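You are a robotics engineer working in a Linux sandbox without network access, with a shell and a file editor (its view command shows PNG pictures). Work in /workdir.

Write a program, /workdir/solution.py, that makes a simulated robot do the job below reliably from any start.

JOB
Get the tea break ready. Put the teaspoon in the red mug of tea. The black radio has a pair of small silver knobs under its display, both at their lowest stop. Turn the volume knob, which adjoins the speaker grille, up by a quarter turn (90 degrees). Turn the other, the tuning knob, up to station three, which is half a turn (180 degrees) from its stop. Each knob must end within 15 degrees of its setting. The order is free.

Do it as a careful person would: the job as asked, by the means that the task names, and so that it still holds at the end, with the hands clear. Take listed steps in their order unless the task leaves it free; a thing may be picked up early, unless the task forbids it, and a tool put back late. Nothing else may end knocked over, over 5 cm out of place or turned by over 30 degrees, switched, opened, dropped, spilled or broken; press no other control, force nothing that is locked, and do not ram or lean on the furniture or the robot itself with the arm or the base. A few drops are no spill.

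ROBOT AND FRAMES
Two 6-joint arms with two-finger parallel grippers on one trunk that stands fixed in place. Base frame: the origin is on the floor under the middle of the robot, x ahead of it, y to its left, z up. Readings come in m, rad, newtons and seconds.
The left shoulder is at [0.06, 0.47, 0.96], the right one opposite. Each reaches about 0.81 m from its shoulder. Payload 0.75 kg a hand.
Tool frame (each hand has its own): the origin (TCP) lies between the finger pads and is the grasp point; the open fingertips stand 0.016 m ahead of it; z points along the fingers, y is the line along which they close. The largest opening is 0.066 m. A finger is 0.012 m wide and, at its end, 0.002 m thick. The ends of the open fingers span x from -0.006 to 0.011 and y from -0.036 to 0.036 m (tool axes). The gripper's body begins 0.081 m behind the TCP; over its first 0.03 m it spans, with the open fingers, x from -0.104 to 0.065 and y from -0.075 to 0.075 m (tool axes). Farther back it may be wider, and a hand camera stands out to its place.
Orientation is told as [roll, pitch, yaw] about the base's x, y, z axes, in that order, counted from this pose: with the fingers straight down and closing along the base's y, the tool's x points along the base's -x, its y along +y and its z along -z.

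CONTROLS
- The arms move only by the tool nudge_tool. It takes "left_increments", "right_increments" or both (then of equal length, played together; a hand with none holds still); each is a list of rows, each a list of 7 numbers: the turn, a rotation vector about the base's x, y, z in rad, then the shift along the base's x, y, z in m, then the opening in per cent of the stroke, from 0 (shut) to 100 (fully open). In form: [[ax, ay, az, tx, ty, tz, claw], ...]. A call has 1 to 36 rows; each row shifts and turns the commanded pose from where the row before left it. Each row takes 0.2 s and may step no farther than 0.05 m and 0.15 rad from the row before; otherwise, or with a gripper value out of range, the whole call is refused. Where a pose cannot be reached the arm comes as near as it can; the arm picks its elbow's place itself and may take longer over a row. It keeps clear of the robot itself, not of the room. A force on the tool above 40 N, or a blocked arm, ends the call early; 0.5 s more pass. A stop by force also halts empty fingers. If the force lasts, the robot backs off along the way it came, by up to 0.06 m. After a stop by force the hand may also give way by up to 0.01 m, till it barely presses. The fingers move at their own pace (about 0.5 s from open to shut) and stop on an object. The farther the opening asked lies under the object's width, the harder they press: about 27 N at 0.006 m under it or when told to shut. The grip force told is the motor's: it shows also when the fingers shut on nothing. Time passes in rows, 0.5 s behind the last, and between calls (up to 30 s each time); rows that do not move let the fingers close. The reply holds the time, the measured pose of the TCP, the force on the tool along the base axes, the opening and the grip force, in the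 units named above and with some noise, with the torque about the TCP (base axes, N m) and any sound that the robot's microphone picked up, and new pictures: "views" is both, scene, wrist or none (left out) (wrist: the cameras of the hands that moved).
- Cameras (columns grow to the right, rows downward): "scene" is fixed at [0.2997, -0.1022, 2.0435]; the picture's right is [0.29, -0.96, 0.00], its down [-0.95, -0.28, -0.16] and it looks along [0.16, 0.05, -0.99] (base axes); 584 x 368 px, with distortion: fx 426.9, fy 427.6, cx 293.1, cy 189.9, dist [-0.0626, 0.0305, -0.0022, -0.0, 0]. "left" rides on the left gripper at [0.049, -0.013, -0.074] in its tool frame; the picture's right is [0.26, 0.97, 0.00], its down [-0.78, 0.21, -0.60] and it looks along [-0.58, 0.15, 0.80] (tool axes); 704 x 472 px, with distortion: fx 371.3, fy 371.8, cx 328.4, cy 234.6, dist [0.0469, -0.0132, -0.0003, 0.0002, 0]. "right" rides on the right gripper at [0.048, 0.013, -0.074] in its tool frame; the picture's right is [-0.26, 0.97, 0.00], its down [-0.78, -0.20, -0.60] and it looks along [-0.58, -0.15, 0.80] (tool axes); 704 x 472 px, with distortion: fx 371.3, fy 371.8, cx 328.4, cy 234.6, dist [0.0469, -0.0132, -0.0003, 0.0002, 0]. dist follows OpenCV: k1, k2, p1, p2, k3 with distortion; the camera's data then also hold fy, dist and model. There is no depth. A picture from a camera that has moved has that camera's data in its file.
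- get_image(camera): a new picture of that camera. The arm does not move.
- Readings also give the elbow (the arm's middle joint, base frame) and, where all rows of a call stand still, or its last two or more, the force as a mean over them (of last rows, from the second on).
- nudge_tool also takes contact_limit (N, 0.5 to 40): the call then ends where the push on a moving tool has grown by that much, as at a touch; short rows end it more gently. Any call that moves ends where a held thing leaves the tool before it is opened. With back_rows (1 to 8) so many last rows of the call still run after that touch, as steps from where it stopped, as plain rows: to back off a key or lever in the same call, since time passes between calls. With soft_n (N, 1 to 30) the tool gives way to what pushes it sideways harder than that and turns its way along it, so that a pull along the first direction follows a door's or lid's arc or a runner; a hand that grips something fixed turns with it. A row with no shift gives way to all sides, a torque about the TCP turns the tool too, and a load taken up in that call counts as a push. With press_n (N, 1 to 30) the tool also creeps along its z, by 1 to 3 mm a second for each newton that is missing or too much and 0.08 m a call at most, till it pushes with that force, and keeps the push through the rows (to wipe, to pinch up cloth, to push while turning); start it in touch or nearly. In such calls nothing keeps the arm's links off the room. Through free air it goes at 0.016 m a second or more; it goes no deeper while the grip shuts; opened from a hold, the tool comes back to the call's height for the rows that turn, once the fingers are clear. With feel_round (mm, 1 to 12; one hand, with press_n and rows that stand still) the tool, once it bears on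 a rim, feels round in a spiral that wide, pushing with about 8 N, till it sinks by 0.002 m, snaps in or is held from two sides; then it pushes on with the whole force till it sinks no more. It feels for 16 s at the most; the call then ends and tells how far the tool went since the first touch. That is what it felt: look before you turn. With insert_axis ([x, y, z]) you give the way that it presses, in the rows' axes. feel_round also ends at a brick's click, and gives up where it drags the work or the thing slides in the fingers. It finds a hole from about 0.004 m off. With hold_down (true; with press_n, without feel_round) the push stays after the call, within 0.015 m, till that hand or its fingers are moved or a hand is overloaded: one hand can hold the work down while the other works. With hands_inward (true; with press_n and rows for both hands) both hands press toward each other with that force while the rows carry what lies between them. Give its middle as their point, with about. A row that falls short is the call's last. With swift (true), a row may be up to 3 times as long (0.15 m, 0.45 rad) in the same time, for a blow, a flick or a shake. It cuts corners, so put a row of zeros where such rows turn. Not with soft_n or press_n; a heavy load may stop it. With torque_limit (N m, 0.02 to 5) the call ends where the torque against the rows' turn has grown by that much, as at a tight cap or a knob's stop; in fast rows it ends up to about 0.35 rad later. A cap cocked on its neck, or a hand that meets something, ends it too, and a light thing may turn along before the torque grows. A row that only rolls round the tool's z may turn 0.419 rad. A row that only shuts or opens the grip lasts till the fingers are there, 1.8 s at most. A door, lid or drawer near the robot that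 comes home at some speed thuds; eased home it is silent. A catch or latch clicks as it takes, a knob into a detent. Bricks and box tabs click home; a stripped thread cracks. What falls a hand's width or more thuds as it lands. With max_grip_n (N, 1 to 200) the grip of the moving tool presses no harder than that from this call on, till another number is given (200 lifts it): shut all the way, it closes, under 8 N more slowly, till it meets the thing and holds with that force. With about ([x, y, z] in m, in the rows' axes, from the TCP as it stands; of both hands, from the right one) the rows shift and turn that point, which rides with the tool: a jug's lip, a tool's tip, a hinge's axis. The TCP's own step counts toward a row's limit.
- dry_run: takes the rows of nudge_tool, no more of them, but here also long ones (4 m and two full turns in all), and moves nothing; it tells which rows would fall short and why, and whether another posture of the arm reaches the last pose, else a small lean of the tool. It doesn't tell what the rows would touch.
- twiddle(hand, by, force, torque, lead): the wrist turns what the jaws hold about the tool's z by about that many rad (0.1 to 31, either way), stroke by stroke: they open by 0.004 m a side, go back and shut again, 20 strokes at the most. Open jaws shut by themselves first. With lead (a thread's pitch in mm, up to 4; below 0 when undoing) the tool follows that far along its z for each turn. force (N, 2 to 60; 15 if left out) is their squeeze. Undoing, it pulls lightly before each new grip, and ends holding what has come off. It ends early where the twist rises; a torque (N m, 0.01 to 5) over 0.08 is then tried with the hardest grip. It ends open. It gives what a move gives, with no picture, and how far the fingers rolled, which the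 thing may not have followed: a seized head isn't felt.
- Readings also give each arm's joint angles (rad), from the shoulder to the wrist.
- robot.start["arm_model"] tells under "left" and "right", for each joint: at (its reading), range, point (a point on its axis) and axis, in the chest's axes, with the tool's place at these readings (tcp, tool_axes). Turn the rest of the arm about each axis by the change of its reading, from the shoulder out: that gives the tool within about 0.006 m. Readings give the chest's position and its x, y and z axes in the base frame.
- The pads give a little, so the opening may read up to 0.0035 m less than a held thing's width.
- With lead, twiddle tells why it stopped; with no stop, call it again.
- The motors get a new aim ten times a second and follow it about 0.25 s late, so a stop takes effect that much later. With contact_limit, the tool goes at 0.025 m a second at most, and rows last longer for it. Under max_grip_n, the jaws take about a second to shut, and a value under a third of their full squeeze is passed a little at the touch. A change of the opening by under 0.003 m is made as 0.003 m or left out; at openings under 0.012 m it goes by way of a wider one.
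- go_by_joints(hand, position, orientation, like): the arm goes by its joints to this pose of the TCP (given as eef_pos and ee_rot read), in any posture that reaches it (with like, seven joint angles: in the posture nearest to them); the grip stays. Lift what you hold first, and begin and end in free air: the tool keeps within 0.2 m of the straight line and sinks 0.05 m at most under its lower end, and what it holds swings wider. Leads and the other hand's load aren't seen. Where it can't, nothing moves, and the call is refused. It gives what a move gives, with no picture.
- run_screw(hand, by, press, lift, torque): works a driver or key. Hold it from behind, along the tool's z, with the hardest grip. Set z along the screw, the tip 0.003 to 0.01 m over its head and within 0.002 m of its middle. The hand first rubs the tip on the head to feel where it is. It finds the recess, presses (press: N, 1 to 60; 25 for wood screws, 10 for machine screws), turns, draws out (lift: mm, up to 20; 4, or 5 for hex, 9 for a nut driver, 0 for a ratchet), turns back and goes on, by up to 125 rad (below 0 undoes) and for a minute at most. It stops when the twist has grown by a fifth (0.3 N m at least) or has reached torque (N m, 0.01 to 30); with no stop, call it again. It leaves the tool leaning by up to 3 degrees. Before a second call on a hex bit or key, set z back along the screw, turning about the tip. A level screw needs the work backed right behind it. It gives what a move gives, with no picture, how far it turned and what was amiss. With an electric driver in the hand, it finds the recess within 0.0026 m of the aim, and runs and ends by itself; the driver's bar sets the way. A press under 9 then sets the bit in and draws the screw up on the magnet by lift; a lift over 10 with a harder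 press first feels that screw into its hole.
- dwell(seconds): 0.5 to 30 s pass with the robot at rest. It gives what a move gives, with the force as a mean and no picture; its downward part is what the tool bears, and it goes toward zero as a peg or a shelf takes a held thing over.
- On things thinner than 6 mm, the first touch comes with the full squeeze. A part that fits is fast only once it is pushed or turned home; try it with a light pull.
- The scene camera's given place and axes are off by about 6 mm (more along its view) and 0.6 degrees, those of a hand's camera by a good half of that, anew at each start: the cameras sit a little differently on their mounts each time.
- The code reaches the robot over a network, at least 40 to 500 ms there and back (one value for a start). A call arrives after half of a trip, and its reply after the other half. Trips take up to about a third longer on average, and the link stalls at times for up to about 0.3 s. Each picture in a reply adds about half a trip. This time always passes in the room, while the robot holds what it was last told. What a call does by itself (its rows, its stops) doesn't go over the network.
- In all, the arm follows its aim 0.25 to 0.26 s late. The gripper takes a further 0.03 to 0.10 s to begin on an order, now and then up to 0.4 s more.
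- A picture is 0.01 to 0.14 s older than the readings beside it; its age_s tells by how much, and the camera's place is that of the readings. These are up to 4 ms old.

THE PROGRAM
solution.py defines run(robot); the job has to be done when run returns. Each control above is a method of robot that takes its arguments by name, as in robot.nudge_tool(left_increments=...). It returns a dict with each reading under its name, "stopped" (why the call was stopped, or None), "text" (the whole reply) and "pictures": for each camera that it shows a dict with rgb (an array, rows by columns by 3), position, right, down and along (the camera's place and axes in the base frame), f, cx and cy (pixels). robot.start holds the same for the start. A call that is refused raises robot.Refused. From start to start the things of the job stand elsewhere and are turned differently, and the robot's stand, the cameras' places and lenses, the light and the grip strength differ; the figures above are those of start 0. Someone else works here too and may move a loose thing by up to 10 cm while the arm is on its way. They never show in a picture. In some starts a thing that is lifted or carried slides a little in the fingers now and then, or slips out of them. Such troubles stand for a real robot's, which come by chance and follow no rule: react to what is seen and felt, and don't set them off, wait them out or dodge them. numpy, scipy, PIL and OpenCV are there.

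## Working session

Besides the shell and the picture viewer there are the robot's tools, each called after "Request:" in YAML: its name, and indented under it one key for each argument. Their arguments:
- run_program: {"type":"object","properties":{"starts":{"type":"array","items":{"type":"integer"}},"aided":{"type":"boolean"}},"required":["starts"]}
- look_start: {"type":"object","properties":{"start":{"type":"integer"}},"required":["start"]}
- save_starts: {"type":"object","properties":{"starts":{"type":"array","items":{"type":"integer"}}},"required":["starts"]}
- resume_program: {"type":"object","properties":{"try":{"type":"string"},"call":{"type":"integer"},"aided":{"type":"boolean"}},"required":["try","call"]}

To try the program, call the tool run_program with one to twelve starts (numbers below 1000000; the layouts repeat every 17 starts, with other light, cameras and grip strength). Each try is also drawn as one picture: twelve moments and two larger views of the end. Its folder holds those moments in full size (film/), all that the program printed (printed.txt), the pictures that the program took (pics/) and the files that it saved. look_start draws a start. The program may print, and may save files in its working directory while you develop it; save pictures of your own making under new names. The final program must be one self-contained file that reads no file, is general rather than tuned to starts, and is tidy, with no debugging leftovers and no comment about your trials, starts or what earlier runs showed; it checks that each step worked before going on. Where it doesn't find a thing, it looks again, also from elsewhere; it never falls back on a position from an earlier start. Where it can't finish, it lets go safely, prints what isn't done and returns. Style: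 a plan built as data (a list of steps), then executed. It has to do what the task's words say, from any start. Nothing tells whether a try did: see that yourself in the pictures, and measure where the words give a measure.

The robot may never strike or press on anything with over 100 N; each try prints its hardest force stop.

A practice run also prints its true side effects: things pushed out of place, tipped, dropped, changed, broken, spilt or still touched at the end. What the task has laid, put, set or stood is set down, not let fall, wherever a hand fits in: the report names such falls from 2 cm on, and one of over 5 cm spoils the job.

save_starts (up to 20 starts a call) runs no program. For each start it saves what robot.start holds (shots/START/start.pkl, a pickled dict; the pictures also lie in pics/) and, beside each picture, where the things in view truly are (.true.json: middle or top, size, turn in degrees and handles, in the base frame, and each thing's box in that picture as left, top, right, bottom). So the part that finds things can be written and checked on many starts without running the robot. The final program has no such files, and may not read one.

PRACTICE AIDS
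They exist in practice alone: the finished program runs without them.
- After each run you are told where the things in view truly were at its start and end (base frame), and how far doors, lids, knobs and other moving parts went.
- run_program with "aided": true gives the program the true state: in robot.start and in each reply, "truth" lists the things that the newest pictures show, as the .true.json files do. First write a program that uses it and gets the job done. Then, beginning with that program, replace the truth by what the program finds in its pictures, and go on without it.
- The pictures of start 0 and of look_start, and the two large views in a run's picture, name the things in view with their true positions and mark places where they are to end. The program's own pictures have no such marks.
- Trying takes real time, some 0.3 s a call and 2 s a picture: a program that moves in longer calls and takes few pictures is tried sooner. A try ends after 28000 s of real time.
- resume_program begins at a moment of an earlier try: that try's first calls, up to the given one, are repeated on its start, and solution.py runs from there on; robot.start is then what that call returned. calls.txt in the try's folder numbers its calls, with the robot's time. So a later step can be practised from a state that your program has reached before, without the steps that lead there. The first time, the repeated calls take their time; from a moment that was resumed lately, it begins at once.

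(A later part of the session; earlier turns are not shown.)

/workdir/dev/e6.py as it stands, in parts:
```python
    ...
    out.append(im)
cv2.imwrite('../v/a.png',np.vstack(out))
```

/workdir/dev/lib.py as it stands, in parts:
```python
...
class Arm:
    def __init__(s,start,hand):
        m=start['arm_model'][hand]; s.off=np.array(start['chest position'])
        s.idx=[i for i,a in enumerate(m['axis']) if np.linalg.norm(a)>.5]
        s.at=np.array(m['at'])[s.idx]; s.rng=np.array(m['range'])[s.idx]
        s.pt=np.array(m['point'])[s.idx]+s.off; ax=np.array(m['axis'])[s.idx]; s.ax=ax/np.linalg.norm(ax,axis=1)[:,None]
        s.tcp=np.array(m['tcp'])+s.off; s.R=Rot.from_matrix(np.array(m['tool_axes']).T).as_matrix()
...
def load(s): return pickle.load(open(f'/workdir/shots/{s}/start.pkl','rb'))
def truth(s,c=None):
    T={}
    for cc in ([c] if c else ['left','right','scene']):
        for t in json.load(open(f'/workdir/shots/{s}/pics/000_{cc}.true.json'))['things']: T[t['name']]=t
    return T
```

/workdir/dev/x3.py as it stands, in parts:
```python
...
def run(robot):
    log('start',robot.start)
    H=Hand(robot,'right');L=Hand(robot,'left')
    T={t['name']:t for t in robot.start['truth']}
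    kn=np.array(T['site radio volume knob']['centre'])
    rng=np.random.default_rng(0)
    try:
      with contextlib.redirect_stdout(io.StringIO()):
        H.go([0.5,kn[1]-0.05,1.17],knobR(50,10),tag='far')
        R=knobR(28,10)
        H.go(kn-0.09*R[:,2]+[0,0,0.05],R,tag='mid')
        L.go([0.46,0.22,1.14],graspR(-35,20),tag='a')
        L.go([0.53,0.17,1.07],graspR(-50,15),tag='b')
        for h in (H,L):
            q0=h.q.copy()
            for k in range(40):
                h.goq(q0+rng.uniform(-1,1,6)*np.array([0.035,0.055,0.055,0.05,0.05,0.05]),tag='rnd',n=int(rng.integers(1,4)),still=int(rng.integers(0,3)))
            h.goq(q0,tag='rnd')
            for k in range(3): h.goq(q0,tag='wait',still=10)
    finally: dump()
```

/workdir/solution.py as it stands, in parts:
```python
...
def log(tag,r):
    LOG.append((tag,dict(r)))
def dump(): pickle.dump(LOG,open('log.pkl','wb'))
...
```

```bash
cd /workdir; mkdir -p src; cat > src/10_core.py <<'EOF'
"""Tea break: stand the teaspoon in the red mug, and set the radio's two knobs.

Lengths are in metres and angles in radians, in the robot's base frame unless a
name says otherwise. An orientation is a matrix whose columns are a frame's axes.
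"""
from collections import namedtuple

import cv2
import numpy as np
from scipy import ndimage
from scipy.optimize import least_squares
from scipy.spatial.transform import Rotation

X, Y, Z = np.eye(3)
DEG = np.pi / 180
COUNTER = 0.91                      # height of the counter's top


class Trouble(Exception):
    """A step didn't work out."""


# ---------------------------------------------------------------- geometry

Pose = namedtuple("Pose", "pos rot")


def turn(vector):
    """The matrix of a rotation vector."""
    return cv2.Rodrigues(np.asarray(vector, float))[0]


def turn_between(start, end):
    """The rotation vector that takes one orientation to another."""
    return Rotation.from_matrix(end @ start.T).as_rotvec()


def unit(vector):
    return vector / np.linalg.norm(vector, axis=-1, keepdims=True)


def wrap(angle):
    return (angle + np.pi) % (2 * np.pi) - np.pi


def heading(angle):
    return np.array([np.cos(angle), np.sin(angle), 0.0])


def place(pose, points):
    """Points of a frame, told in the base frame."""
    return pose.pos + np.asarray(points) @ pose.rot.T


def within(pose, points):
    """Points of the base frame, told in a frame."""
    return (np.asarray(points) - pose.pos) @ pose.rot


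def shifted(pose, shift):
    return Pose(pose.pos + shift, pose.rot)


def between(start, end, part):
    """The pose that lies this part of the straight way from start to end."""
    return Pose(start.pos + part * (end.pos - start.pos),
                turn(part * turn_between(start.rot, end.rot)) @ start.rot)


def polyline(corners, pieces):
    """The line through these corners, each stretch cut into short segments."""
    corners = np.asarray(corners, float)
    parts = np.linspace(0.08, 0.92, pieces + 1)[:, None]
    points = corners[:-1, None] + parts * np.diff(corners, axis=0)[:, None]
    return np.stack([points[:, :-1], points[:, 1:]], axis=2).reshape(-1, 2, 3)


def circle(centre, first, second, radius, pieces):
    """A circle as short segments, running from the first axis to the second."""
    angles = np.linspace(0, 2 * np.pi, pieces + 1)[:, None]
    points = centre + radius * (np.cos(angles) * first + np.sin(angles) * second)
    return np.stack([points[:-1], points[1:]], axis=1)


# ---------------------------------------------------------------- pictures

class View:
    """A picture together with its camera."""

    def __init__(self, picture):
        self.rgb = np.asarray(picture["rgb"], np.float32)
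        self.grey = cv2.GaussianBlur(self.rgb.mean(axis=2), (0, 0), 0.8)
        self.camera = Pose(np.array(picture["position"], float),
                           np.column_stack([picture[k] for k in ("right", "down", "along")]))
        self.focal = np.array([picture["f"], picture.get("fy", picture["f"])], float)
        self.centre = np.array([picture["cx"], picture["cy"]], float)
        self.dist = np.array(picture.get("dist", np.zeros(5)), float)
        self.clear = np.ones(self.grey.shape, np.float32)     # 0 where the fingers hide the room

    def project(self, points):
        local = within(self.camera, points)
        flat = local[..., :2] / np.maximum(local[..., 2:], 1e-3)
        u, v = flat[..., 0], flat[..., 1]
        k1, k2, p1, p2, k3 = self.dist
        r2 = np.minimum(u * u + v * v, 1.8)
        gain = 1 + r2 * (k1 + r2 * (k2 + r2 * k3))
        bent = np.stack([u * gain + 2 * p1 * u * v + p2 * (r2 + 2 * u * u),
                         v * gain + 2 * p2 * u * v + p1 * (r2 + 2 * v * v)], axis=-1)
        return bent * self.focal + self.centre

    def rays(self, pixels):
        flat = (np.asarray(pixels, float).reshape(-1, 1, 2) - self.centre) / self.focal
        flat = cv2.undistortPoints(flat, np.eye(3), self.dist).reshape(-1, 2)
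        rays = np.column_stack([flat, np.ones(len(flat))]) @ self.camera.rot.T
        return unit(rays).reshape(*np.shape(pixels)[:-1], 3)

    def on_level(self, pixels, height):
        """Where these pixels' rays meet a level plane."""
        rays = self.rays(pixels)
        return self.camera.pos + rays * (height - self.camera.pos[2]) / rays[..., 2:]

    def sees(self, pixels):
        return sample(self.clear, pixels, "constant") > 0.99


def sample(image, pixels, outside="nearest"):
    """The image's values at these pixels."""
    where = np.moveaxis(np.asarray(pixels)[..., ::-1], -1, 0)
    values = ndimage.map_coordinates(image, where.reshape(2, -1), order=1, mode=outside)
    return values.reshape(where.shape[1:])


def edge_marks(view, segments):
    """The segments' middles in the picture, and the normals to their right."""
    ends = view.project(segments)
    along = unit(ends[:, 1] - ends[:, 0] + 1e-9)
    return ends.mean(axis=1), np.column_stack([-along[:, 1], along[:, 0]])


def search_outline(view, image, outline, guesses, reach, step):
    """Slide each guess's outline over the picture; give the best guess and its shift in pixels.

    An outline is a set of segments with the image's brighter side on their right.
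    """
    steps = np.arange(-reach, reach + 1, 2.0)
    shifts = np.stack(np.meshgrid(steps, steps), axis=-1).reshape(-1, 1, 2)
    soft = cv2.GaussianBlur(image, (0, 0), 1.2)
    best = (-np.inf, None, None)
    for guess in guesses:
        middles, normals = edge_marks(view, outline(guess))
        spots = middles + shifts
        rise = sample(soft, spots + 2.5 * normals) - sample(soft, spots - 2.5 * normals)
        scores = (np.tanh(rise / step) * view.sees(spots)).sum(axis=1)
        if scores.max() > best[0]:
            best = (scores.max(), guess, shifts[scores.argmax(), 0])
    return best[1:]


Fit = namedtuple("Fit", "value seen matched")


def fit_outline(view, image, outline, guess, spread, step, reaches=(6, 4, 2.5, 2.5), shift=0):
    """Adjust an outline's parameters till it lies on the picture's edges.

    spread is how far each parameter may be from the guess, step the least rise of the
    image that counts as an edge. The result tells which segments are in sight, and
    which of them lie on an edge.
    """
    value = guess = np.array(guess, float)
    for reach in reaches:
        middles, normals = edge_marks(view, outline(value))
        middles, shift = middles + shift, 0
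        offsets = np.arange(-reach, reach + 0.01, 0.25)
        spots = middles[:, None] + offsets[:, None] * normals[:, None]
        rise = sample(image, spots + normals[:, None]) - sample(image, spots - normals[:, None])
        found = spots[np.arange(len(spots)), rise.argmax(axis=1)]
        seen = view.sees(spots).all(axis=1)
        usable = seen & (rise.max(axis=1) > step / 2)

        def misses(trial):
            return ((view.project(outline(trial)).mean(axis=1) - found) * normals).sum(axis=1)

        def costs(scaled):
            miss = misses(guess + scaled * spread)[usable]
            soft = 0.25 * reach
            return np.r_[np.sign(miss) * soft * np.sqrt(np.log1p((miss / soft) ** 2)), 0.7 * scaled]

        if usable.sum() < 8:
            return Fit(value, seen, np.zeros_like(seen))
        first = least_squares(lambda s: np.r_[misses(guess + s * spread)[usable], s],
                              (value - guess) / spread, loss="soft_l1", max_nfev=10).x
        value = guess + least_squares(costs, first, max_nfev=15).x * spread
    return Fit(value, seen, usable & (np.abs(misses(value)) < 1.5))


def share(fit, part=slice(None)):
    """The share of an outline's visible segments that lie on an edge."""
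    return fit.matched[part].sum() / max(fit.seen[part].sum(), 1)
EOF
cat > src/20_arm.py <<'EOF'


# ---------------------------------------------------------------- arms

STROKE = 0.066                      # widest opening of a gripper
TIP = np.array([0.004, 0.0, 0.016])  # middle between the fingertips, in the tool frame
FINGERS_DOWN = np.diag([-1.0, 1.0, -1.0])
JOINT_PLAY = np.array([2.5, 21.0, 8.0, 4.0, 4.0, 4.0]) * 1e-3   # half the lag that friction leaves
LEAST_BEND = 0.45                   # of the elbow: a straighter arm can't be steered finely


class Arm:
    """The kinematics of one arm."""

    def __init__(self, start, side):
        model = start["arm_model"][side]
        chest = Pose(np.array(start["chest position"]), np.array(start["chest axes"]).T)
        self.used = [i for i, axis in enumerate(model["axis"]) if np.linalg.norm(axis) > 0.5]
        self.home = np.array(model["at"])[self.used]
        self.low, self.high = np.array(model["range"])[self.used].T
        self.points = place(chest, model["point"])[self.used]
        self.axes = unit(np.array(model["axis"])[self.used]) @ chest.rot.T
        axes = Rotation.from_matrix(chest.rot @ np.array(model["tool_axes"]).T).as_matrix()
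        self.tool = Pose(place(chest, model["tcp"]), axes)

    def chain(self, joints):
        """The tool's pose, and a point on each joint's axis with that axis."""
        rot, pos, points, axes = np.eye(3), np.zeros(3), [], []
        for point, axis, angle in zip(self.points, self.axes, joints - self.home):
            points.append(rot @ point + pos)
            axes.append(rot @ axis)
            rot = rot @ turn(axis * angle)
            pos = points[-1] - rot @ point
        return Pose(rot @ self.tool.pos + pos, rot @ self.tool.rot), np.array(points), np.array(axes)

    def pose(self, joints):
        return self.chain(joints)[0]

    def solve(self, goal, near):
        """The joint angles for a pose that lie next to the given ones; None if there are none."""
        joints = np.array(near, float)
        for _ in range(40):
            pose, points, axes = self.chain(joints)
            error = np.r_[goal.pos - pose.pos, 0.2 * turn_between(pose.rot, goal.rot)]
            if np.linalg.norm(error) < 2e-5:
                return joints
            jacobian = np.vstack([np.cross(axes, pose.pos - points).T, 0.2 * axes.T])
            step = jacobian.T @ np.linalg.solve(jacobian @ jacobian.T + 2e-6 * np.eye(6), error)
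            joints = joints + step * min(1.0, 0.3 / np.abs(step).max())
            joints[2] = max(joints[2], 0.22)
        return None

    def room(self, joints):
        """How far a posture is from the nearest joint limit or the stretched arm."""
        if joints is None:
            return -np.inf
        return min((joints - self.low).min(), (self.high - joints).min(), joints[2] - LEAST_BEND)


def finger_outline(opening):
    """The edges of both fingers near their tips, as the hand's camera sees them (tool frame)."""
    pad = opening / 2 - 0.0002
    upper = [[0.0134, pad + 0.0141, -0.009], [0.0089, pad + 0.0023, 0.016]]
    lower = [[0.0089, pad, 0.016], [-0.0008, pad, 0.016], [-0.0106, pad + 0.0027, -0.009]]
    finger = np.vstack([polyline(upper, 14), polyline(lower[:2], 6), polyline(lower[1:], 14)])
    return np.vstack([finger, (finger * [1, -1, 1])[:, ::-1]])


def finger_cover(view, tool, opening):
    """Mark the part of a hand camera's picture that the fingers hide."""
    pad = opening / 2 - 0.001
    finger = np.array([[0.0100, pad, 0.017], [0.0100, pad + 0.004, 0.017], [-0.0018, pad, 0.017],
                       [0.0190, pad + 0.026, -0.030], [-0.0200, pad + 0.003, -0.030],
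                       [0.0240, pad + 0.045, -0.045], [-0.0310, pad + 0.003, -0.060],
                       [0.0290, pad + 0.002, -0.036], [0.0200, pad + 0.060, -0.066]])
    for side in (1, -1):
        corners = np.clip(view.project(place(tool, finger * [1, side, 1])), -4000, 4000)
        cv2.fillConvexPoly(view.clear, cv2.convexHull(corners.astype(np.int32)), 0)


class Hand:
    """One arm with its gripper and camera.

    The joints come to rest behind their command, by an amount that depends on the way
    they last moved. The hand keeps track of that lag and aims past a goal by as much.
    """

    def __init__(self, robot, side):
        self.robot, self.side = robot, side
        self.arm = Arm(robot.start, side)
        self.joints = np.array(robot.start[side + "_joint angles"])[self.arm.used]
        self.read(robot.start)
        self.aim = self.joints.copy()           # the commanded joint angles
        self.sag = np.zeros(6)                  # the middle of each joint's lag
        self.opening = self.width               # the commanded opening
        self.camera_shift = None                # error of the camera's mount, in the tool frame

    def read(self, reply):
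        angles = Rotation.from_euler("xyz", reply[self.side + "_ee_rot"])
        self.pose = Pose(np.array(reply[self.side + "_eef_pos"]), angles.as_matrix() @ FINGERS_DOWN)
        self.width = reply[self.side + "_grip_width"]
        self.force = np.array(reply[self.side + "_contact_force"])
        told = np.array(reply[self.side + "_joint angles"])[self.arm.used]
        solved = self.arm.solve(self.pose, told)
        self.joints = told if solved is None or np.abs(solved - told).max() > 0.02 else solved

    def send(self, aims, rest=1, **limits):
        """Command these joint angles row by row. Tell whether all rows ran."""
        claw = float(np.clip(100 * self.opening / STROKE, 0, 100))
        poses = [self.arm.pose(joints) for joints in [self.aim, *aims]]
        rows = [[*map(float, turn_between(a.rot, b.rot)), *map(float, b.pos - a.pos), claw]
                for a, b in zip(poses, poses[1:])] + [[0.0] * 6 + [claw]] * rest
        for first in range(0, len(rows), 36):
            reply = self.robot.nudge_tool(**{self.side + "_increments": rows[first:first + 36]}, **limits)
            self.read(reply)
            if reply["stopped"] or "out of reach" in reply["text"]:
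                self.aim = self.joints - self.sag
                return False
        self.aim = np.array([self.aim, *aims][-1])
        return True

    def follow(self, postures, pace=0.025, **limits):
        """Go through these postures, at most pace metres a row. Tell whether the hand got through."""
        aims, passed, ways = [], self.joints, np.zeros(6)
        aim = self.aim
        for posture in postures:
            moves = np.abs(posture - passed) > 0.0008
            ways = np.where(moves, np.sign(posture - passed), ways)
            goal = np.where(moves, posture - self.sag + ways * JOINT_PLAY, aim)
            goal = np.clip(goal, self.arm.low + 0.002, self.arm.high - 0.002)
            a, b = self.arm.pose(aim), self.arm.pose(goal)
            rows = max(np.linalg.norm(b.pos - a.pos) / pace, np.abs(goal - aim).max() / 0.12,
                       np.linalg.norm(turn_between(a.rot, b.rot)) / 0.1, 0.5)
            aims += list(np.linspace(aim, goal, int(np.ceil(rows)) + 1)[1:])
            aim, passed = goal, np.where(moves, posture, passed)
        before = self.joints
        if not self.send(aims, **limits):
            return False
        lag = self.joints - self.aim
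        moved = (self.joints - before) * ways > 0.001
        self.sag = np.where(moved, lag + ways * JOINT_PLAY,
                            np.clip(self.sag, lag - JOINT_PLAY, lag + JOINT_PLAY))
        return True

    def straight_way(self, goal, start=None):
        """Postures along the straight way to a pose; None if the arm can't keep to it."""
        joints = self.joints if start is None else start
        origin = self.arm.pose(joints)
        count = max(np.linalg.norm(goal.pos - origin.pos) / 0.02,
                    np.linalg.norm(turn_between(origin.rot, goal.rot)) / 0.1, 1)
        way = []
        for part in np.linspace(0, 1, int(np.ceil(count)) + 1)[1:]:
            joints = self.arm.solve(between(origin, goal, part), joints)
            if joints is None or (joints < self.arm.low).any() or (joints > self.arm.high).any():
                return None
            way.append(joints)
        return way

    def go(self, goal, within=None, pace=0.025):
        """Move straight to a pose, and correct till the reading is within so many metres of it."""
        for _ in range(6 if within else 1):
            way = self.straight_way(goal)
            if way is None:
                raise Trouble(f"the {self.side} arm can't reach a pose that it needs")
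            if not self.follow(way, pace):
                raise Trouble(f"the {self.side} arm was stopped on its way")
            if within and np.linalg.norm(self.pose.pos - goal.pos) < within:
                break

    def grip(self, opening, force=200):
        """Move the fingers; give the width at which they come to rest."""
        self.opening = opening
        self.send([], rest=3, max_grip_n=force)
        return self.width

    def look(self, reply=None):
        """A picture of the hand's camera, with the camera's place corrected."""
        reply = reply or self.robot.get_image(camera=self.side)
        if self.side + "_eef_pos" in reply:
            self.read(reply)
        view = View(reply["pictures"][self.side])
        if self.camera_shift is None and self.width > 0.9 * STROKE:
            self.calibrate(view)
        if self.camera_shift is not None:
            view.camera = shifted(view.camera, self.pose.rot @ self.camera_shift)
        finger_cover(view, self.pose, self.width)
        return view

    def calibrate(self, view):
        """Find where the camera sits on its mount, from where it sees the open fingers."""
        fingers = finger_outline(self.width)

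        def outline(shift):
            return place(self.pose, fingers - shift)

        along = within(Pose(np.zeros(3), self.pose.rot), view.camera.rot[:, 2])
        guesses = [along * depth for depth in np.arange(-0.009, 0.01, 0.0015)]
        guess, shift = search_outline(view, view.grey, outline, guesses, 40, 25)
        fit = fit_outline(view, view.grey, outline, guess, np.full(3, 0.01), 10, shift=shift)
        half = len(fingers) // 2
        if min(share(fit, slice(half)), share(fit, slice(half, None))) > 0.6:
            self.camera_shift = fit.value
EOF
cat > dev/build.py <<'EOF'
import glob,sys
src=''.join(open(f).read() for f in sorted(glob.glob('/workdir/src/*.py')))
open('/workdir/dev/sol.py','w').write(src)
if len(sys.argv)>1:
    extra='' if sys.argv[1]=='final' else ''.join(open('/workdir/dev/'+f).read() for f in sys.argv[1:])
    open('/workdir/solution.py','w').write(src+extra)
EOF
cat > dev/t_cal.py <<'EOF'
import sol,time,numpy as np,cv2,sys
from lib import load
np.set_printoptions(precision=1,suppress=True,linewidth=200)
class R: pass
D=[]
for s in range(57):
    r=R();r.start=load(s);o=[]
    for side in('left','right'):
        t=time.time();h=sol.Hand(r,side);v=h.look(r.start);o.append(None if h.camera_shift is None else h.camera_shift*1000)
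        if o[-1] is not None:D.append(o[-1])
    if s<4 or any(x is None or abs(x).max()>8 for x in o):print(s,o,round(time.time()-t,2))
print(np.mean(D,0),np.std(D,0),len(D))
EOF
cd dev; python3 build.py; python3 t_cal.py
```

```text
0 [array([-3.4, -1.5, -1.9]), array([ 2.6,  4.3, -4.5])] 0.14
1 [array([0.1, 0.2, 3.9]), None] 0.14
2 [array([0.2, 0.4, 3.3]), array([-2.6, -1.7,  2.5])] 0.13
3 [array([ 4.2,  3.8, -4.8]), array([-0.3,  2.4,  2.1])] 0.13
17 [array([ 3.8,  0.6, -8. ]), array([ 0.4,  0.1, -2.2])] 0.13
18 [array([ 3.4,  0.6, -6.5]), None] 0.13
26 [None, array([ 2.1, -3. ,  0.9])] 0.14
35 [None, None] 0.13
49 [array([4.3, 1. , 2.6]), None] 0.13
51 [array([ 6.1,  3.4, -0.6]), None] 0.14
52 [array([ 6.4, -4.2, -4.4]), None] 0.13
54 [array([ 5.5, -1.7, -4.2]), None] 0.13
[ 0.8  0.4 -0.1] [3.3 2.2 3.4] 105
```

```bash
cd /workdir/dev; python3 - <<'EOF'
import sol,numpy as np,cv2
from lib import load,truth
ims=[];ds=[]
for s in [1,5,7,11,13,22,28,31,39,41,47,54]:
    v=sol.View(load(s)['pictures']['scene'])
    xx,yy=np.meshgrid(np.arange(.75,.18,-.002),np.arange(.45,-.25,-.002),indexing='ij')
    m=v.project(np.stack([xx,yy,np.full_like(xx,.917)],-1)).astype(np.float32)
    im=cv2.remap(v.rgb[...,::-1].astype(np.uint8),m[...,0],m[...,1],cv2.INTER_CUBIC);cv2.putText(im,str(s),(3,15),0,.5,(0,255,255));ims.append(im)
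    k=np.array(truth(s)['site radio volume knob']['centre']);u=v.project(k+[.008,-.023,.057]).astype(int)
    ds.append(cv2.resize(v.rgb[u[1]-18:u[1]+17,u[0]-18:u[0]+17,::-1].astype(np.uint8),(116,116),interpolation=cv2.INTER_NEAREST))
a=np.vstack([np.hstack(ims[i:i+4]) for i in(0,4,8)]);d=np.hstack(ds);d=cv2.copyMakeBorder(d,0,0,0,a.shape[1]-d.shape[1],0)
cv2.imwrite('../v/a.png',np.vstack([a,d]))
EOF
```

```text
(no output)
```

View /workdir/v/a.png

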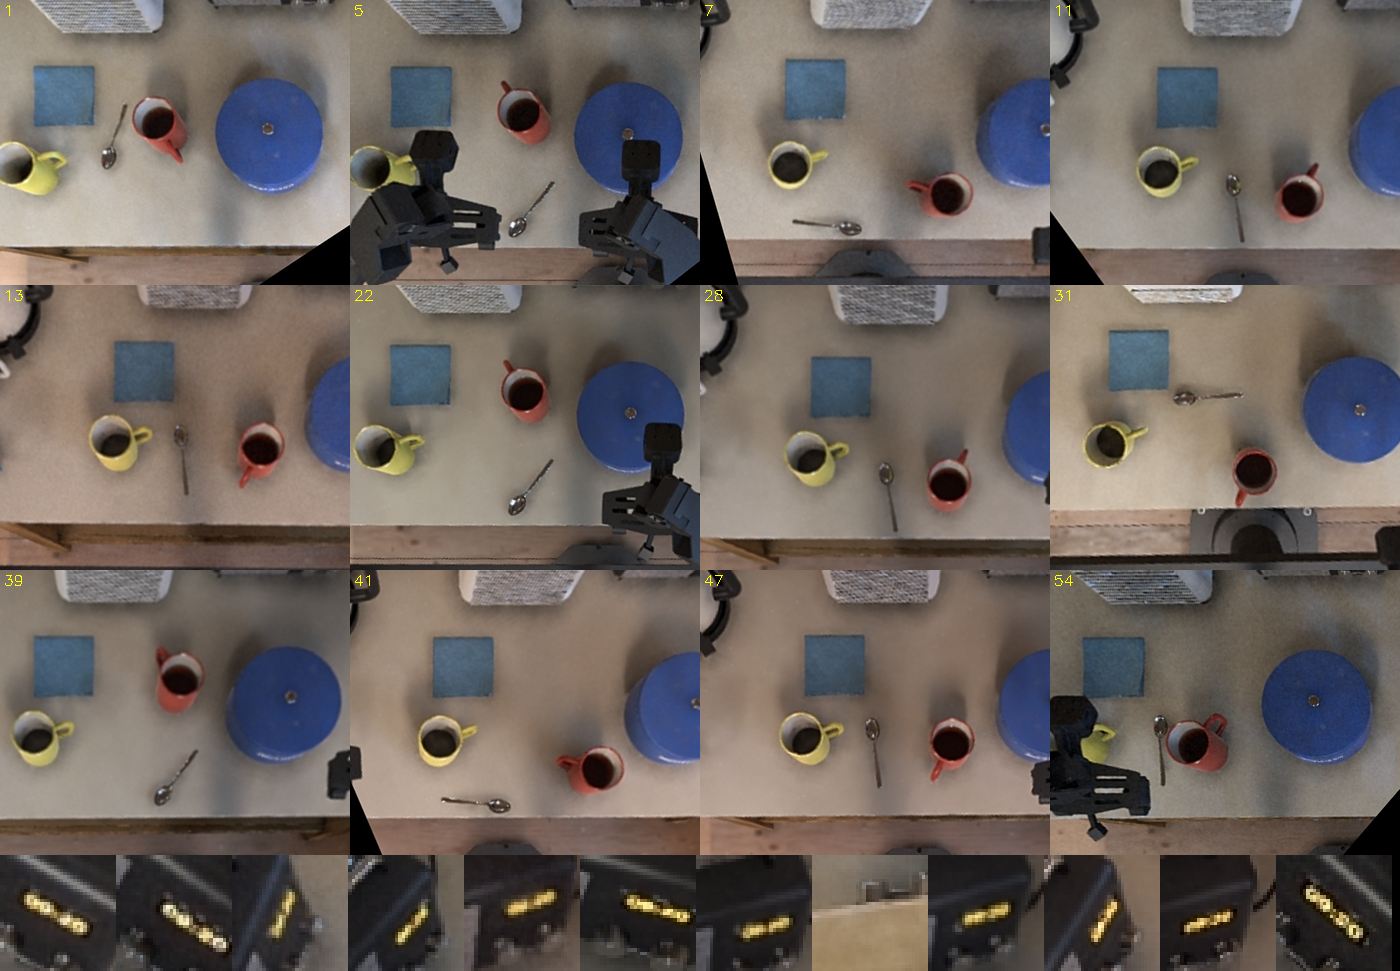

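```bash
cd /workdir
cat > dev/dbg.py <<'EOF'


# ---- development only
import pickle as _pickle, traceback as _tb
np.set_printoptions(precision=3, suppress=True, linewidth=200)
class Logged:
    def __init__(s, robot):
        s._r = robot; s.start = robot.start; s.Refused = robot.Refused; s.log = [('start', {}, dict(robot.start))]; s.last = robot.start
    def __getattr__(s, name):
        f = getattr(s._r, name)
        def call(**kw):
            r = f(**kw); s.log.append((name, kw, dict(r))); s.last = r
            if r.get('stopped') or 'out of reach' in r['text']: print('  [call %d]' % (len(s.log) - 1), r.get('stopped'), [l[:150] for l in r['text'].split('\n') if 'out of reach' in l])
            snd = [l for l in r['text'].split('\n') if 'sound' in l or 'heard' in l]
            if snd: print('  [call %d]' % (len(s.log) - 1), snd)
            return r
        return call
    def truth(s, r=None): return {t['name']: t for t in (r or s.last).get('truth', [])}
def logged(fn):
    def run(robot):
        r = Logged(robot)
        try: fn(r)
        except Exception: print(_tb.format_exc()[-1200:])
        finally: _pickle.dump(r.log, open('log.pkl', 'wb'))
    return run
def knobR(t,phi):
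    t=np.radians(t);z=np.array([np.cos(t),0,-np.sin(t)]);y=np.array([0,1,0.]);x=np.cross(y,z)
    return turn([np.radians(phi),0,0])@np.c_[x,y,z]
def graspR(sdir,a):
    s=heading(sdir*DEG);a=a*DEG
    z=-np.cos(a)*Z+np.sin(a)*s; y=np.cross(Z,s)
    return np.c_[np.cross(y,z),y,z]
def jgo(h,pos,rot):
    q=h.arm.solve(Pose(np.array(pos,float),rot),h.joints)
    if h.arm.room(q)<0: print('unreachable',pos,q); return False
    return h.follow([q])
EOF
cat > dev/x4.py <<'EOF'
@logged
def run(robot):
    H=Hand(robot,'right');H.look(robot.start)
    T=robot.truth(robot.start)
    if 'site radio volume knob' not in T: T=robot.truth(robot.get_image(camera='scene'))
    kn=np.array(T['site radio volume knob']['centre'])+[-0.008,-0.0235,0]
    jgo(H,[0.42,-0.27,1.15],knobR(55,-10));H.look()
    def at(d,t,phi,yaw,dy=0,dz=0):
        R=turn(Z*yaw*DEG)@knobR(t,phi);axis=R@[-0.58,-0.15,0.8]
        cam=kn+[0,dy,0.045+dz]-d*axis
        p=cam-R@[0.048,0.013,-0.074]
        if jgo(H,p,R):
            H.go(Pose(p,R),0.001);H.look();print(p,(H.pose.pos-p)*1000,H.joints,len(robot.log))
    at(.27,55,-10,0);at(.27,55,10,25);at(.27,55,-20,-15);at(.24,60,0,12);at(.2,55,-15,10,0.01);at(.2,45,10,10,0.01);at(.17,45,-15,10);at(.2,40,0,20,0.01,0.02);at(.17,35,15,5,0.02,0.01);at(.16,30,0,5,0.02,0.01)
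EOF
cd dev; python3 build.py dbg.py x4.py
```

```text
(no output)
```

Request:
run_program:
  starts: [0,6,14]
  aided: true

```text
start 0: the program ran to its end; ended at 60 s after 59 calls; force stops 0; side effects: none; picture: runs/009_start0/film.png
truly, at the start (base frame, m): teaspoon middle [0.545, 0.14, 0.917], turned 120.0 degrees; red mug middle [0.368, 0.077, 0.958], turned 111.0 degrees; site radio volume knob middle [0.771, -0.202, 0.966], turned to 0.0 degrees (shut 0.0, open 270.0); site radio tuning knob middle [0.771, -0.249, 0.966], turned to 0.0 degrees (shut 0.0, open 270.0); blue mug middle [0.438, 0.586, 0.958], turned -130.0 degrees; lid middle [0.51, -0.15, 0.998], turned -90.0 degrees; yellow mug middle [0.456, 0.303, 0.958], turned -70.0 degrees; biscuit tin middle [0.51, -0.15, 0.952], turned -90.0 degrees; milk mug middle [0.59, 0.581, 0.965], turned -90.0 degrees; bread slice middle [0.41, -0.39, 0.917]; kettle switch middle [0.633, 0.513, 0.948], turned to 0.0 degrees (shut 0.0, open 14.0); kettle lid middle [0.731, 0.565, 1.125], turned to -0.0 degrees (shut 0.0, open 82.0)
truly, at the end (base frame, m): teaspoon middle [0.545, 0.14, 0.917], turned 120.0 degrees; red mug middle [0.368, 0.077, 0.958], turned 111.0 degrees; site radio volume knob middle [0.771, -0.202, 0.966], turned to 0.0 degrees (shut 0.0, open 270.0); site radio tuning knob middle [0.771, -0.249, 0.966], turned to 0.0 degrees (shut 0.0, open 270.0); site radio middle [0.822, -0.15, 1.006], turned -90.0 degrees; lid middle [0.51, -0.15, 0.998], turned -90.0 degrees; biscuit tin middle [0.51, -0.15, 0.952], turned -90.0 degrees; site radio cord middle [0.873, -0.348, 0.95]; site radio plug middle [0.918, -0.37, 1.06], turned -90.0 degrees; toaster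 middle [0.722, -0.5, 1.005], turned -90.0 degrees; toaster lever middle [0.691, -0.5, 1.036], slid to -0.0 (shut 0.0, open 0.076); blue mug middle [0.438, 0.586, 0.958], turned -130.0 degrees; yellow mug middle [0.456, 0.303, 0.958], turned -70.0 degrees; fan heater cord middle [0.89, 0.045, 0.949]; toaster browning dial middle [0.582, -0.53, 0.948], turned to 100.0 degrees (shut 0.0, open 250.0); bread slice middle [0.41, -0.39, 0.917]
truly, parts that move: site radio volume knob turns from 0 (shut) to 270 (open) degrees: 0 at the start, 0 to 0 on the way, 0 at the end; site radio tuning knob turns from 0 (shut) to 270 (open) degrees: 0 at the start, 0 to 0 on the way, 0 at the end; kettle switch turns from 0 (shut) to 14 (open) degrees: 0 at the start, 0 to 0 on the way, 0 at the end; kettle lid turns from 0 (shut) to 82 (open) degrees: -0 at the start, -0 to -0 on the way, -0 at the end; toaster browning dial turns from 0 (shut) to 250 (open) degrees: 100 at the start, 100 to 100 on the way, 100 at the end; toaster lever slides from 0 (shut) to 76 (open) mm: -0 at the start, -0 to -0 on the way, -0 at the end; toaster cancel button slides from 0 (shut) to 2 (open) mm: -0 at the start, -0 to -0 on the way, -0 at the end; fan heater heat dial turns from 0 (shut) to 120 (open) degrees: 0 at the start, 0 to 0 on the way, 0 at the end
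[ 0.593 -0.189  1.059] [-0.092  0.236 -0.833] [ 0.634  0.624  0.774 -0.475  1.331  0.594] 7
[ 0.601 -0.281  1.069] [ 0.422 -0.224 -0.084] [ 0.25   0.373  1.155  0.282  1.048 -0.208] 10
unreachable [ 0.61  -0.139  1.052] None
[ 0.623 -0.232  1.068] [-0.752  0.091  0.009] [ 0.436  0.624  0.702 -0.113  1.313  0.227] 17
[ 0.655 -0.21   1.037] [ 0.199  0.752 -2.873] [ 0.535  0.848  0.455 -0.419  1.337  0.266] 25
[ 0.653 -0.22   1.026] [0.363 0.399 0.813] [ 0.412  0.521  1.135 -0.067  0.68   0.342] 32
[ 0.682 -0.225  1.016] [0.47  0.081 0.549] [ 0.494  0.718  0.834 -0.52   0.931  0.381] 36
[ 0.654 -0.237  1.034] [-0.605 -0.593 -1.089] [ 0.382  0.464  1.241 -0.053  0.568  0.059] 44
[ 0.682 -0.199  1.019] [-0.008 -0.69  -2.348] [ 0.456  0.598  1.132 -0.362  0.463  0.745] 52
[ 0.693 -0.201  1.009] [-1.539  1.87   0.698] [ 0.509  0.658  1.083 -0.777  0.532  0.923] 60

start 6: the program ran to its end; ended at 75 s after 64 calls; force stops 0; side effects: none; picture: runs/009_start6/film.png
truly, at the start (base frame, m): teaspoon middle [0.417, 0.113, 0.917], turned -24.0 degrees; red mug middle [0.506, -0.028, 0.958], turned -13.0 degrees; site radio volume knob middle [0.721, -0.252, 0.966], turned to 0.0 degrees (shut 0.0, open 270.0); site radio tuning knob middle [0.721, -0.299, 0.966], turned to 0.0 degrees (shut 0.0, open 270.0); lid middle [0.46, -0.2, 0.998], turned -90.0 degrees; blue mug middle [0.388, 0.536, 0.958], turned -130.0 degrees; biscuit tin middle [0.46, -0.2, 0.952], turned -90.0 degrees; yellow mug middle [0.406, 0.252, 0.958], turned -70.0 degrees; milk mug middle [0.54, 0.531, 0.965], turned -90.0 degrees; bread slice middle [0.36, -0.44, 0.917]; kettle switch middle [0.584, 0.462, 0.948], turned to 0.0 degrees (shut 0.0, open 14.0); kettle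 lid middle [0.681, 0.514, 1.125], turned to -0.0 degrees (shut 0.0, open 82.0); kettle middle [0.68, 0.486, 1.024], turned -90.0 degrees
truly, at the end (base frame, m): teaspoon middle [0.417, 0.113, 0.917], turned -24.0 degrees; red mug middle [0.506, -0.028, 0.958], turned -13.0 degrees; site radio volume knob middle [0.721, -0.252, 0.966], turned to 0.0 degrees (shut 0.0, open 270.0); site radio tuning knob middle [0.721, -0.299, 0.966], turned to 0.0 degrees (shut 0.0, open 270.0); site radio middle [0.772, -0.2, 1.006], turned -90.0 degrees; lid middle [0.46, -0.2, 0.998], turned -90.0 degrees; biscuit tin middle [0.46, -0.2, 0.952], turned -90.0 degrees; site radio cord middle [0.823, -0.399, 0.95]; blue mug middle [0.388, 0.536, 0.958], turned -130.0 degrees; fan heater plug middle [0.868, -0.045, 1.06], turned -90.0 degrees; site radio plug middle [0.868, -0.42, 1.06], turned -90.0 degrees; fan heater cord middle [0.84, -0.005, 0.949]; toaster lever middle [0.641, -0.55, 1.036], slid to -0.0 (shut 0.0, open 0.076); toaster middle [0.672, -0.55, 1.005], turned -90.0 degrees; yellow mug middle [0.406, 0.252, 0.958], turned -70.0 degrees; fan heater heat dial middle [0.74, 0.055, 1.144], turned to 0.0 degrees (shut 0.0, open 120.0)
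truly, parts that move: site radio volume knob turns from 0 (shut) to 270 (open) degrees: 0 at the start, 0 to 0 on the way, 0 at the end; site radio tuning knob turns from 0 (shut) to 270 (open) degrees: 0 at the start, 0 to 0 on the way, 0 at the end; kettle switch turns from 0 (shut) to 14 (open) degrees: 0 at the start, 0 to 0 on the way, 0 at the end; kettle lid turns from 0 (shut) to 82 (open) degrees: -0 at the start, -0 to -0 on the way, -0 at the end; toaster lever slides from 0 (shut) to 76 (open) mm: -0 at the start, -0 to -0 on the way, -0 at the end; toaster browning dial turns from 0 (shut) to 250 (open) degrees: 100 at the start, 100 to 100 on the way, 100 at the end; toaster cancel button slides from 0 (shut) to 2 (open) mm: -0 at the start, -0 to -0 on the way, -0 at the end; fan heater heat dial turns from 0 (shut) to 120 (open) degrees: 0 at the start, 0 to 0 on the way, 0 at the end
[ 0.543 -0.239  1.059] [ 1.708  0.136 -2.833] [ 0.614  0.324  1.274 -0.517  1.151  0.681] 11
[ 0.551 -0.331  1.069] [-3.278  1.576  7.516] [ 0.162  0.139  1.472  0.367  0.988 -0.34 ] 19
[ 0.56  -0.189  1.052] [-0.37  -0.715  2.535] [ 0.734  0.787  0.515 -0.689  1.703  0.742] 27
[ 0.573 -0.282  1.068] [-0.452 -0.509 -0.391] [ 0.384  0.311  1.215 -0.1    1.105  0.197] 34
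[ 0.605 -0.26   1.037] [-0.001  0.952  0.127] [ 0.502  0.45   1.152 -0.461  1.043  0.375] 38
[ 0.603 -0.27   1.026] [ 0.563 -0.001  0.213] [ 0.355  0.29   1.499 -0.012  0.551  0.259] 41
[ 0.632 -0.275  1.016] [ 2.07  -0.519  3.849] [ 0.448  0.431  1.317 -0.586  0.731  0.474] 49
[ 0.604 -0.287  1.034] [ 0.595 -0.093 -1.389] [ 0.317  0.249  1.572  0.051  0.453 -0.08 ] 57
[ 0.632 -0.249  1.019] [-0.708 -0.29   0.152] [ 0.407  0.361  1.515 -0.388  0.309  0.764] 61
[ 0.643 -0.251  1.009] [-0.439 -0.73  -0.502] [ 0.462  0.418  1.493 -0.99   0.392  1.142] 65

start 14: the program ran to its end; ended at 48 s after 47 calls; force stops 0; side effects: none; picture: runs/009_start14/film.png
truly, at the start (base frame, m): teaspoon middle [0.535, 0.131, 0.917], turned 93.0 degrees; red mug middle [0.379, 0.052, 0.958], turned 154.0 degrees; site radio volume knob middle [0.771, -0.202, 0.966], turned to 0.0 degrees (shut 0.0, open 270.0); site radio tuning knob middle [0.771, -0.249, 0.966], turned to 0.0 degrees (shut 0.0, open 270.0); lid middle [0.51, -0.15, 0.998], turned -90.0 degrees; blue mug middle [0.438, 0.586, 0.958], turned -130.0 degrees; yellow mug middle [0.456, 0.302, 0.958], turned -70.0 degrees; biscuit tin middle [0.51, -0.15, 0.952], turned -90.0 degrees; bread slice middle [0.41, -0.39, 0.917]; milk mug middle [0.59, 0.581, 0.965], turned -90.0 degrees; kettle switch middle [0.634, 0.512, 0.948], turned to 0.0 degrees (shut 0.0, open 14.0); kettle lid middle [0.731, 0.564, 1.125], turned to -0.0 degrees (shut 0.0, open 82.0)
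truly, at the end (base frame, m): teaspoon middle [0.535, 0.131, 0.917], turned 93.0 degrees; red mug middle [0.379, 0.052, 0.958], turned 154.0 degrees; site radio volume knob middle [0.771, -0.202, 0.966], turned to 0.0 degrees (shut 0.0, open 270.0); site radio tuning knob middle [0.771, -0.249, 0.966], turned to 0.0 degrees (shut 0.0, open 270.0); site radio middle [0.822, -0.15, 1.006], turned -90.0 degrees; lid middle [0.51, -0.15, 0.998], turned -90.0 degrees; biscuit tin middle [0.51, -0.15, 0.952], turned -90.0 degrees; site radio cord middle [0.873, -0.349, 0.95]; site radio plug middle [0.918, -0.37, 1.06], turned -90.0 degrees; toaster lever middle [0.691, -0.5, 1.036], slid to -0.0 (shut 0.0, open 0.076); toaster middle [0.722, -0.5, 1.005], turned -90.0 degrees; blue mug middle [0.438, 0.586, 0.958], turned -130.0 degrees; fan heater plug middle [0.918, 0.005, 1.06], turned -90.0 degrees; yellow mug middle [0.456, 0.302, 0.958], turned -70.0 degrees; fan heater cord middle [0.89, 0.045, 0.949]; toaster browning dial middle [0.581, -0.53, 0.948], turned to 100.0 degrees (shut 0.0, open 250.0)
truly, parts that move: site radio volume knob turns from 0 (shut) to 270 (open) degrees: 0 at the start, 0 to 0 on the way, 0 at the end; site radio tuning knob turns from 0 (shut) to 270 (open) degrees: 0 at the start, 0 to 0 on the way, 0 at the end; kettle switch turns from 0 (shut) to 14 (open) degrees: 0 at the start, 0 to 0 on the way, 0 at the end; kettle lid turns from 0 (shut) to 82 (open) degrees: -0 at the start, -0 to -0 on the way, -0 at the end; toaster browning dial turns from 0 (shut) to 250 (open) degrees: 100 at the start, 100 to 100 on the way, 100 at the end; toaster lever slides from 0 (shut) to 76 (open) mm: -0 at the start, -0 to -0 on the way,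 -0 at the end; toaster cancel button slides from 0 (shut) to 2 (open) mm: -0 at the start, -0 to -0 on the way, -0 at the end; fan heater heat dial turns from 0 (shut) to 120 (open) degrees: 0 at the start, 0 to 0 on the way, 0 at the end
[ 0.593 -0.189  1.059] [-0.492 -0.264  0.367] [ 0.636  0.632  0.756 -0.484  1.349  0.589] 8
[ 0.601 -0.281  1.069] [ 0.322  0.076 -0.284] [ 0.248  0.371  1.161  0.293  1.042 -0.212] 12
unreachable [ 0.61  -0.139  1.052] None
[ 0.623 -0.232  1.068] [-1.352  0.491 -1.091] [ 0.437  0.628  0.695 -0.112  1.322  0.224] 20
[ 0.655 -0.21   1.037] [-0.201 -0.448 -0.773] [ 0.535  0.835  0.475 -0.425  1.326  0.272] 25
[ 0.653 -0.22   1.026] [-0.037 -0.101  0.913] [ 0.412  0.52   1.135 -0.072  0.682  0.34 ] 28
[ 0.682 -0.225  1.016] [-0.23   0.281 -0.851] [ 0.493  0.713  0.847 -0.52   0.92   0.384] 36
[ 0.654 -0.237  1.034] [ 0.395 -0.393  0.111] [ 0.381  0.467  1.23  -0.046  0.575  0.061] 39
[ 0.682 -0.199  1.019] [ 0.092 -0.29  -0.348] [ 0.459  0.601  1.118 -0.367  0.479  0.751] 42
[ 0.693 -0.201  1.009] [-0.139 -0.03  -0.002] [ 0.504  0.657  1.092 -0.793  0.516  0.942] 48
```

```bash
cd /workdir/dev; cat > lag.py <<'EOF'
import sol,pickle,sys,numpy as np
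def series(f,side):
    L=pickle.load(open(f,'rb'))
    class R: start=L[0][2]
    h=sol.Hand(R,side);aim=h.aim.copy();P=h.arm.pose(aim);prev=h.joints;out=[]
    for i,(n,kw,r) in enumerate(L[1:],1):
        rows=kw.get(side+'_increments')
        if rows is None:continue
        a0=aim
        for row in rows:
            P=sol.Pose(P.pos+row[3:6],sol.turn(row[:3])@P.rot);a=h.arm.solve(P,aim);aim=aim if a is None else a
        h.read(r);out.append((i,len(rows),aim-a0,h.joints-prev,h.joints-aim,h.force,r['time']));prev=h.joints
    return out
if __name__=='__main__':
    fm=lambda v:' '.join('%4.0f'%x for x in v*1000)
    for i,n,da,mv,e,F,t in series(sys.argv[1],sys.argv[2])[int(sys.argv[3]):int(sys.argv[4])]:
        print(i,n,'dcmd',fm(da),'| moved',fm(mv),'| e',fm(e),'| F',F.round(0))
EOF
python3 lag.py ../runs/009_start6/log.pkl right 0 28; python3 lag.py ../runs/009_start0/log.pkl right 26 48
```

```text
1 8 dcmd -107 -101  386 -533 -663 -156 | moved -105  -84  386 -519 -664 -162 | e    2   16   -0   14   -0   -6 | F [11. 11.  8.]
3 8 dcmd -135  432 -230   17 -218  -20 | moved -138  406 -209    9 -223  -20 | e    0  -10   22    6   -6   -6 | F [-14.  -9.  -5.]
4 3 dcmd    7  -58   -6   -0   13   -0 | moved    2  -25   -1   -0    8    1 | e   -5   24   27    6  -11   -5 | F [ 0. -1. -9.]
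5 3 dcmd   -0   51   -5    0  -10   -1 | moved    1   14   -7    2   -8   -4 | e   -4  -13   24    8   -8   -8 | F [-13.  -8.  -4.]
6 2 dcmd    0  -48   18   -8   13   11 | moved   -1  -11    8   -7    6    5 | e   -5   23   14    9  -16  -13 | F [17. 12.  4.]
7 2 dcmd   -0   48  -22   13    0  -10 | moved    1   14   -9   10    0   -4 | e   -4  -10   27    6  -16   -7 | F [-15. -10.  -5.]
8 2 dcmd    0  -50   19  -13   -0   10 | moved   -1  -14    0   -4    3    1 | e   -6   26    9   16  -13  -16 | F [10.  8.  1.]
9 3 dcmd    1   47    3   -2   -8    1 | moved    1   11    5   -9  -10   10 | e   -6  -10   11    8  -15   -7 | F [-2.  0.  4.]
11 10 dcmd -459 -212  199  885 -171 -1031 | moved -461 -172  185  888 -146 -1033 | e   -8   30   -3   11   10   -9 | F [17.  3.  5.]
12 3 dcmd   12   44   14  -19  -26   18 | moved    3    6   26   -3  -31    2 | e  -17   -8    9   27    5  -25 | F [ 2. -0.  7.]
13 3 dcmd    4  -46  -28   -8   13    8 | moved   10  -10  -19  -17    6   15 | e  -11   27   18   18   -1  -18 | F [ 1. -0. -8.]
14 3 dcmd  -11   48   23   17   -9  -15 | moved   -5   13   12   15   -4  -14 | e   -5   -8    8   16    4  -17 | F [2. 1. 7.]
15 3 dcmd   -0  -48  -22  -14   11   15 | moved   -2  -10  -18   -6   14   12 | e   -8   31   12   24    8  -20 | F [ 4.  1. -6.]
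16 3 dcmd    4   45   29    0  -20  -13 | moved    2   10   23   -3  -27  -13 | e  -10   -5    6   22   -0  -20 | F [ 1. -0.  5.]
17 3 dcmd    0  -49  -26    8   24   16 | moved    1  -22  -11    9   24   10 | e   -9   23   21   23   -0  -26 | F [ 1.  0. -7.]
19 11 dcmd  575  689 -946 -1067  707 1088 | moved  580  621 -865 -1080  658 1135 | e   -3  -45  102   11  -48   21 | F [-21. -20.  -9.]
20 2 dcmd  -12   26  -80   28   48  -54 | moved   -8   13  -56   26   37  -41 | e    1  -57  126    8  -59   34 | F [-21. -19.  -9.]
21 2 dcmd    6   13  -25  -14   11   -5 | moved   -0    8  -18   -5    9  -12 | e   -5  -62  133   17  -62   27 | F [-22. -19. -10.]
22 2 dcmd    1    5   -6    0    2   15 | moved   -0   19  -37   -3   16    4 | e   -7  -48  102   14  -47   16 | F [-20. -18.  -9.]
23 2 dcmd    1  -56   47    7  -22    3 | moved    4  -14   33    1  -18    7 | e   -4   -6   89    8  -43   20 | F [24. 23.  9.]
24 2 dcmd   -8    0  -20    1   12  -13 | moved   -3    1  -11   -1    5  -13 | e    1   -5   98    6  -49   20 | F [ 5.  5. -5.]
25 2 dcmd   -0   -1   24    2  -10   16 | moved   -2   -0   -4    5    7    2 | e   -1   -5   70    9  -33    6 | F [20. 19.  8.]
27 7 dcmd -352 -476  700  592 -602 -556 | moved -357 -446  648  595 -582 -570 | e   -6   26   17   13  -14   -8 | F [20.  9.  7.]
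28 2 dcmd   12  -30   53  -11  -20   30 | moved    9  -32   50   -8  -16   22 | e   -9   24   15   16  -10  -15 | F [21.  7.  7.]
29 3 dcmd   -7   44    2   13   -3   -0 | moved    0    5    5    6   -3    8 | e   -1  -15   17    9  -10   -7 | F [2. 2. 6.]
30 3 dcmd   -2  -45  -19   -9   -0   -8 | moved   -3   -0  -20   -3    4   -5 | e   -2   30   16   15   -6   -4 | F [ 1. -0. -7.]
31 2 dcmd    6   -3   33   10   -4   -4 | moved    1   -2   15    9   -0  -10 | e   -7   31   -2   14   -2  -10 | F [18.  6.  5.]
32 2 dcmd   -0   -1    2  -15   -4   14 | moved    0   -1    2  -10    0    8 | e   -7   32   -3   19    2  -16 | F [12.  4.  2.]
33 2 dcmd    0   18  -24   31    6  -38 | moved    1   17  -21   27    2  -31 | e   -9  -26   58   12  -32   -0 | F [-23. -13.  -6.]
34 2 dcmd   -5    0   -3  -12    4    9 | moved   -1    5  -15   -4   14   -3 | e   -4  -21   46   20  -22  -12 | F [-24. -13.  -5.]
36 6 dcmd -112 -289  418  482 -369 -330 | moved -116 -236  375  503 -338 -359 | e   -8   32    4   41    9  -41 | F [22. 10.  3.]
37 2 dcmd    9  -16   26  -37  -23   45 | moved    3  -22   39  -33  -35   44 | e  -13   27   16   45   -4  -43 | F [22.  8.  2.]
38 2 dcmd    0   47  -28   12   20  -15 | moved    3    5  -18    5   24   -5 | e  -10  -15   27   37    1  -33 | F [-18.  -9.  -4.]
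39 2 dcmd   -5    0   21    0  -20   -1 | moved   -1    2    6    7  -17   -9 | e   -6  -13   11   44    4  -41 | F [2. 2. 6.]
40 3 dcmd   -2  -42    0   -9   12   16 | moved   -4   -0    1   -3    4    6 | e   -8   29   12   50   -4  -51 | F [16.  7. -1.]
41 2 dcmd    7   -2  -16   -4    0    2 | moved    1   -1   -6   -4    5    6 | e  -14   30   22   50    0  -48 | F [ 1. -1. -8.]
42 2 dcmd   -0    0   21    0   -7  -12 | moved    1   -2   11   -7   -6   -3 | e  -13   27   11   43    2  -39 | F [22.  8.  3.]
44 7 dcmd   76  174 -133 -309  -97  689 | moved   79  127 -100 -322 -120  699 | e  -10  -20   44   30  -21  -30 | F [-18. -10.  -0.]
45 2 dcmd   -9    8  -17   29   31  -25 | moved   -3    9  -21   29   29  -20 | e   -4  -19   41   30  -23  -25 | F [-19. -10.  -4.]
46 2 dcmd   -1  -43   20  -16  -14   11 | moved   -2    0    5  -19   -7    7 | e   -5   25   26   28  -16  -28 | F [21. 12.  1.]
47 2 dcmd   -0   -2  -18   18    9  -12 | moved   -0   -1   -7   19    5  -12 | e   -5   26   37   28  -20  -27 | F [ 0. -0. -9.]
48 2 dcmd    6   -1   22  -17  -12   15 | moved    1   -1   16  -21  -17   23 | e  -10   26   31   24  -25  -20 | F [14.  7. -4.]
49 2 dcmd   -0   -0  -26   20   21  -23 | moved   -1   -1  -21   32   24  -33 | e  -11   25   36   35  -21  -30 | F [-2. -1. -8.]
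50 3 dcmd    1   42   27  -27  -19   26 | moved    1    1   19  -27  -19   23 | e  -12  -16   28   36  -21  -33 | F [-3. -2.  3.]
52 5 dcmd   48   61  -63 -414   69  177 | moved   49   60  -52 -435   64  194 | e  -11  -16   38   16  -26  -16 | F [-19. -11.  -1.]
53 2 dcmd   -0    0   22   28  -11  -25 | moved    0    1    9   19  -11  -13 | e  -11  -16   26    6  -26   -3 | F [2. 1. 5.]
54 2 dcmd   -6    0  -20    1   16   -4 | moved   -2   -0  -13   19   22  -22 | e   -6  -16   33   25  -20  -22 | F [-7. -4.  2.]
55 2 dcmd   -0   -0   25  -26  -22   26 | moved   -1    2   17  -32  -20   35 | e   -7  -14   25   19  -18  -12 | F [3. 3. 5.]
56 3 dcmd    6  -41  -24   22   14  -25 | moved   -0   -1  -20   21   11  -32 | e  -13   26   30   19  -21  -19 | F [-1. -4. -7.]
57 2 dcmd    2    0   27  -16  -13   23 | moved   -1   -2   24  -12  -22   22 | e  -16   24   26   23  -29  -20 | F [22. 13. -1.]
```

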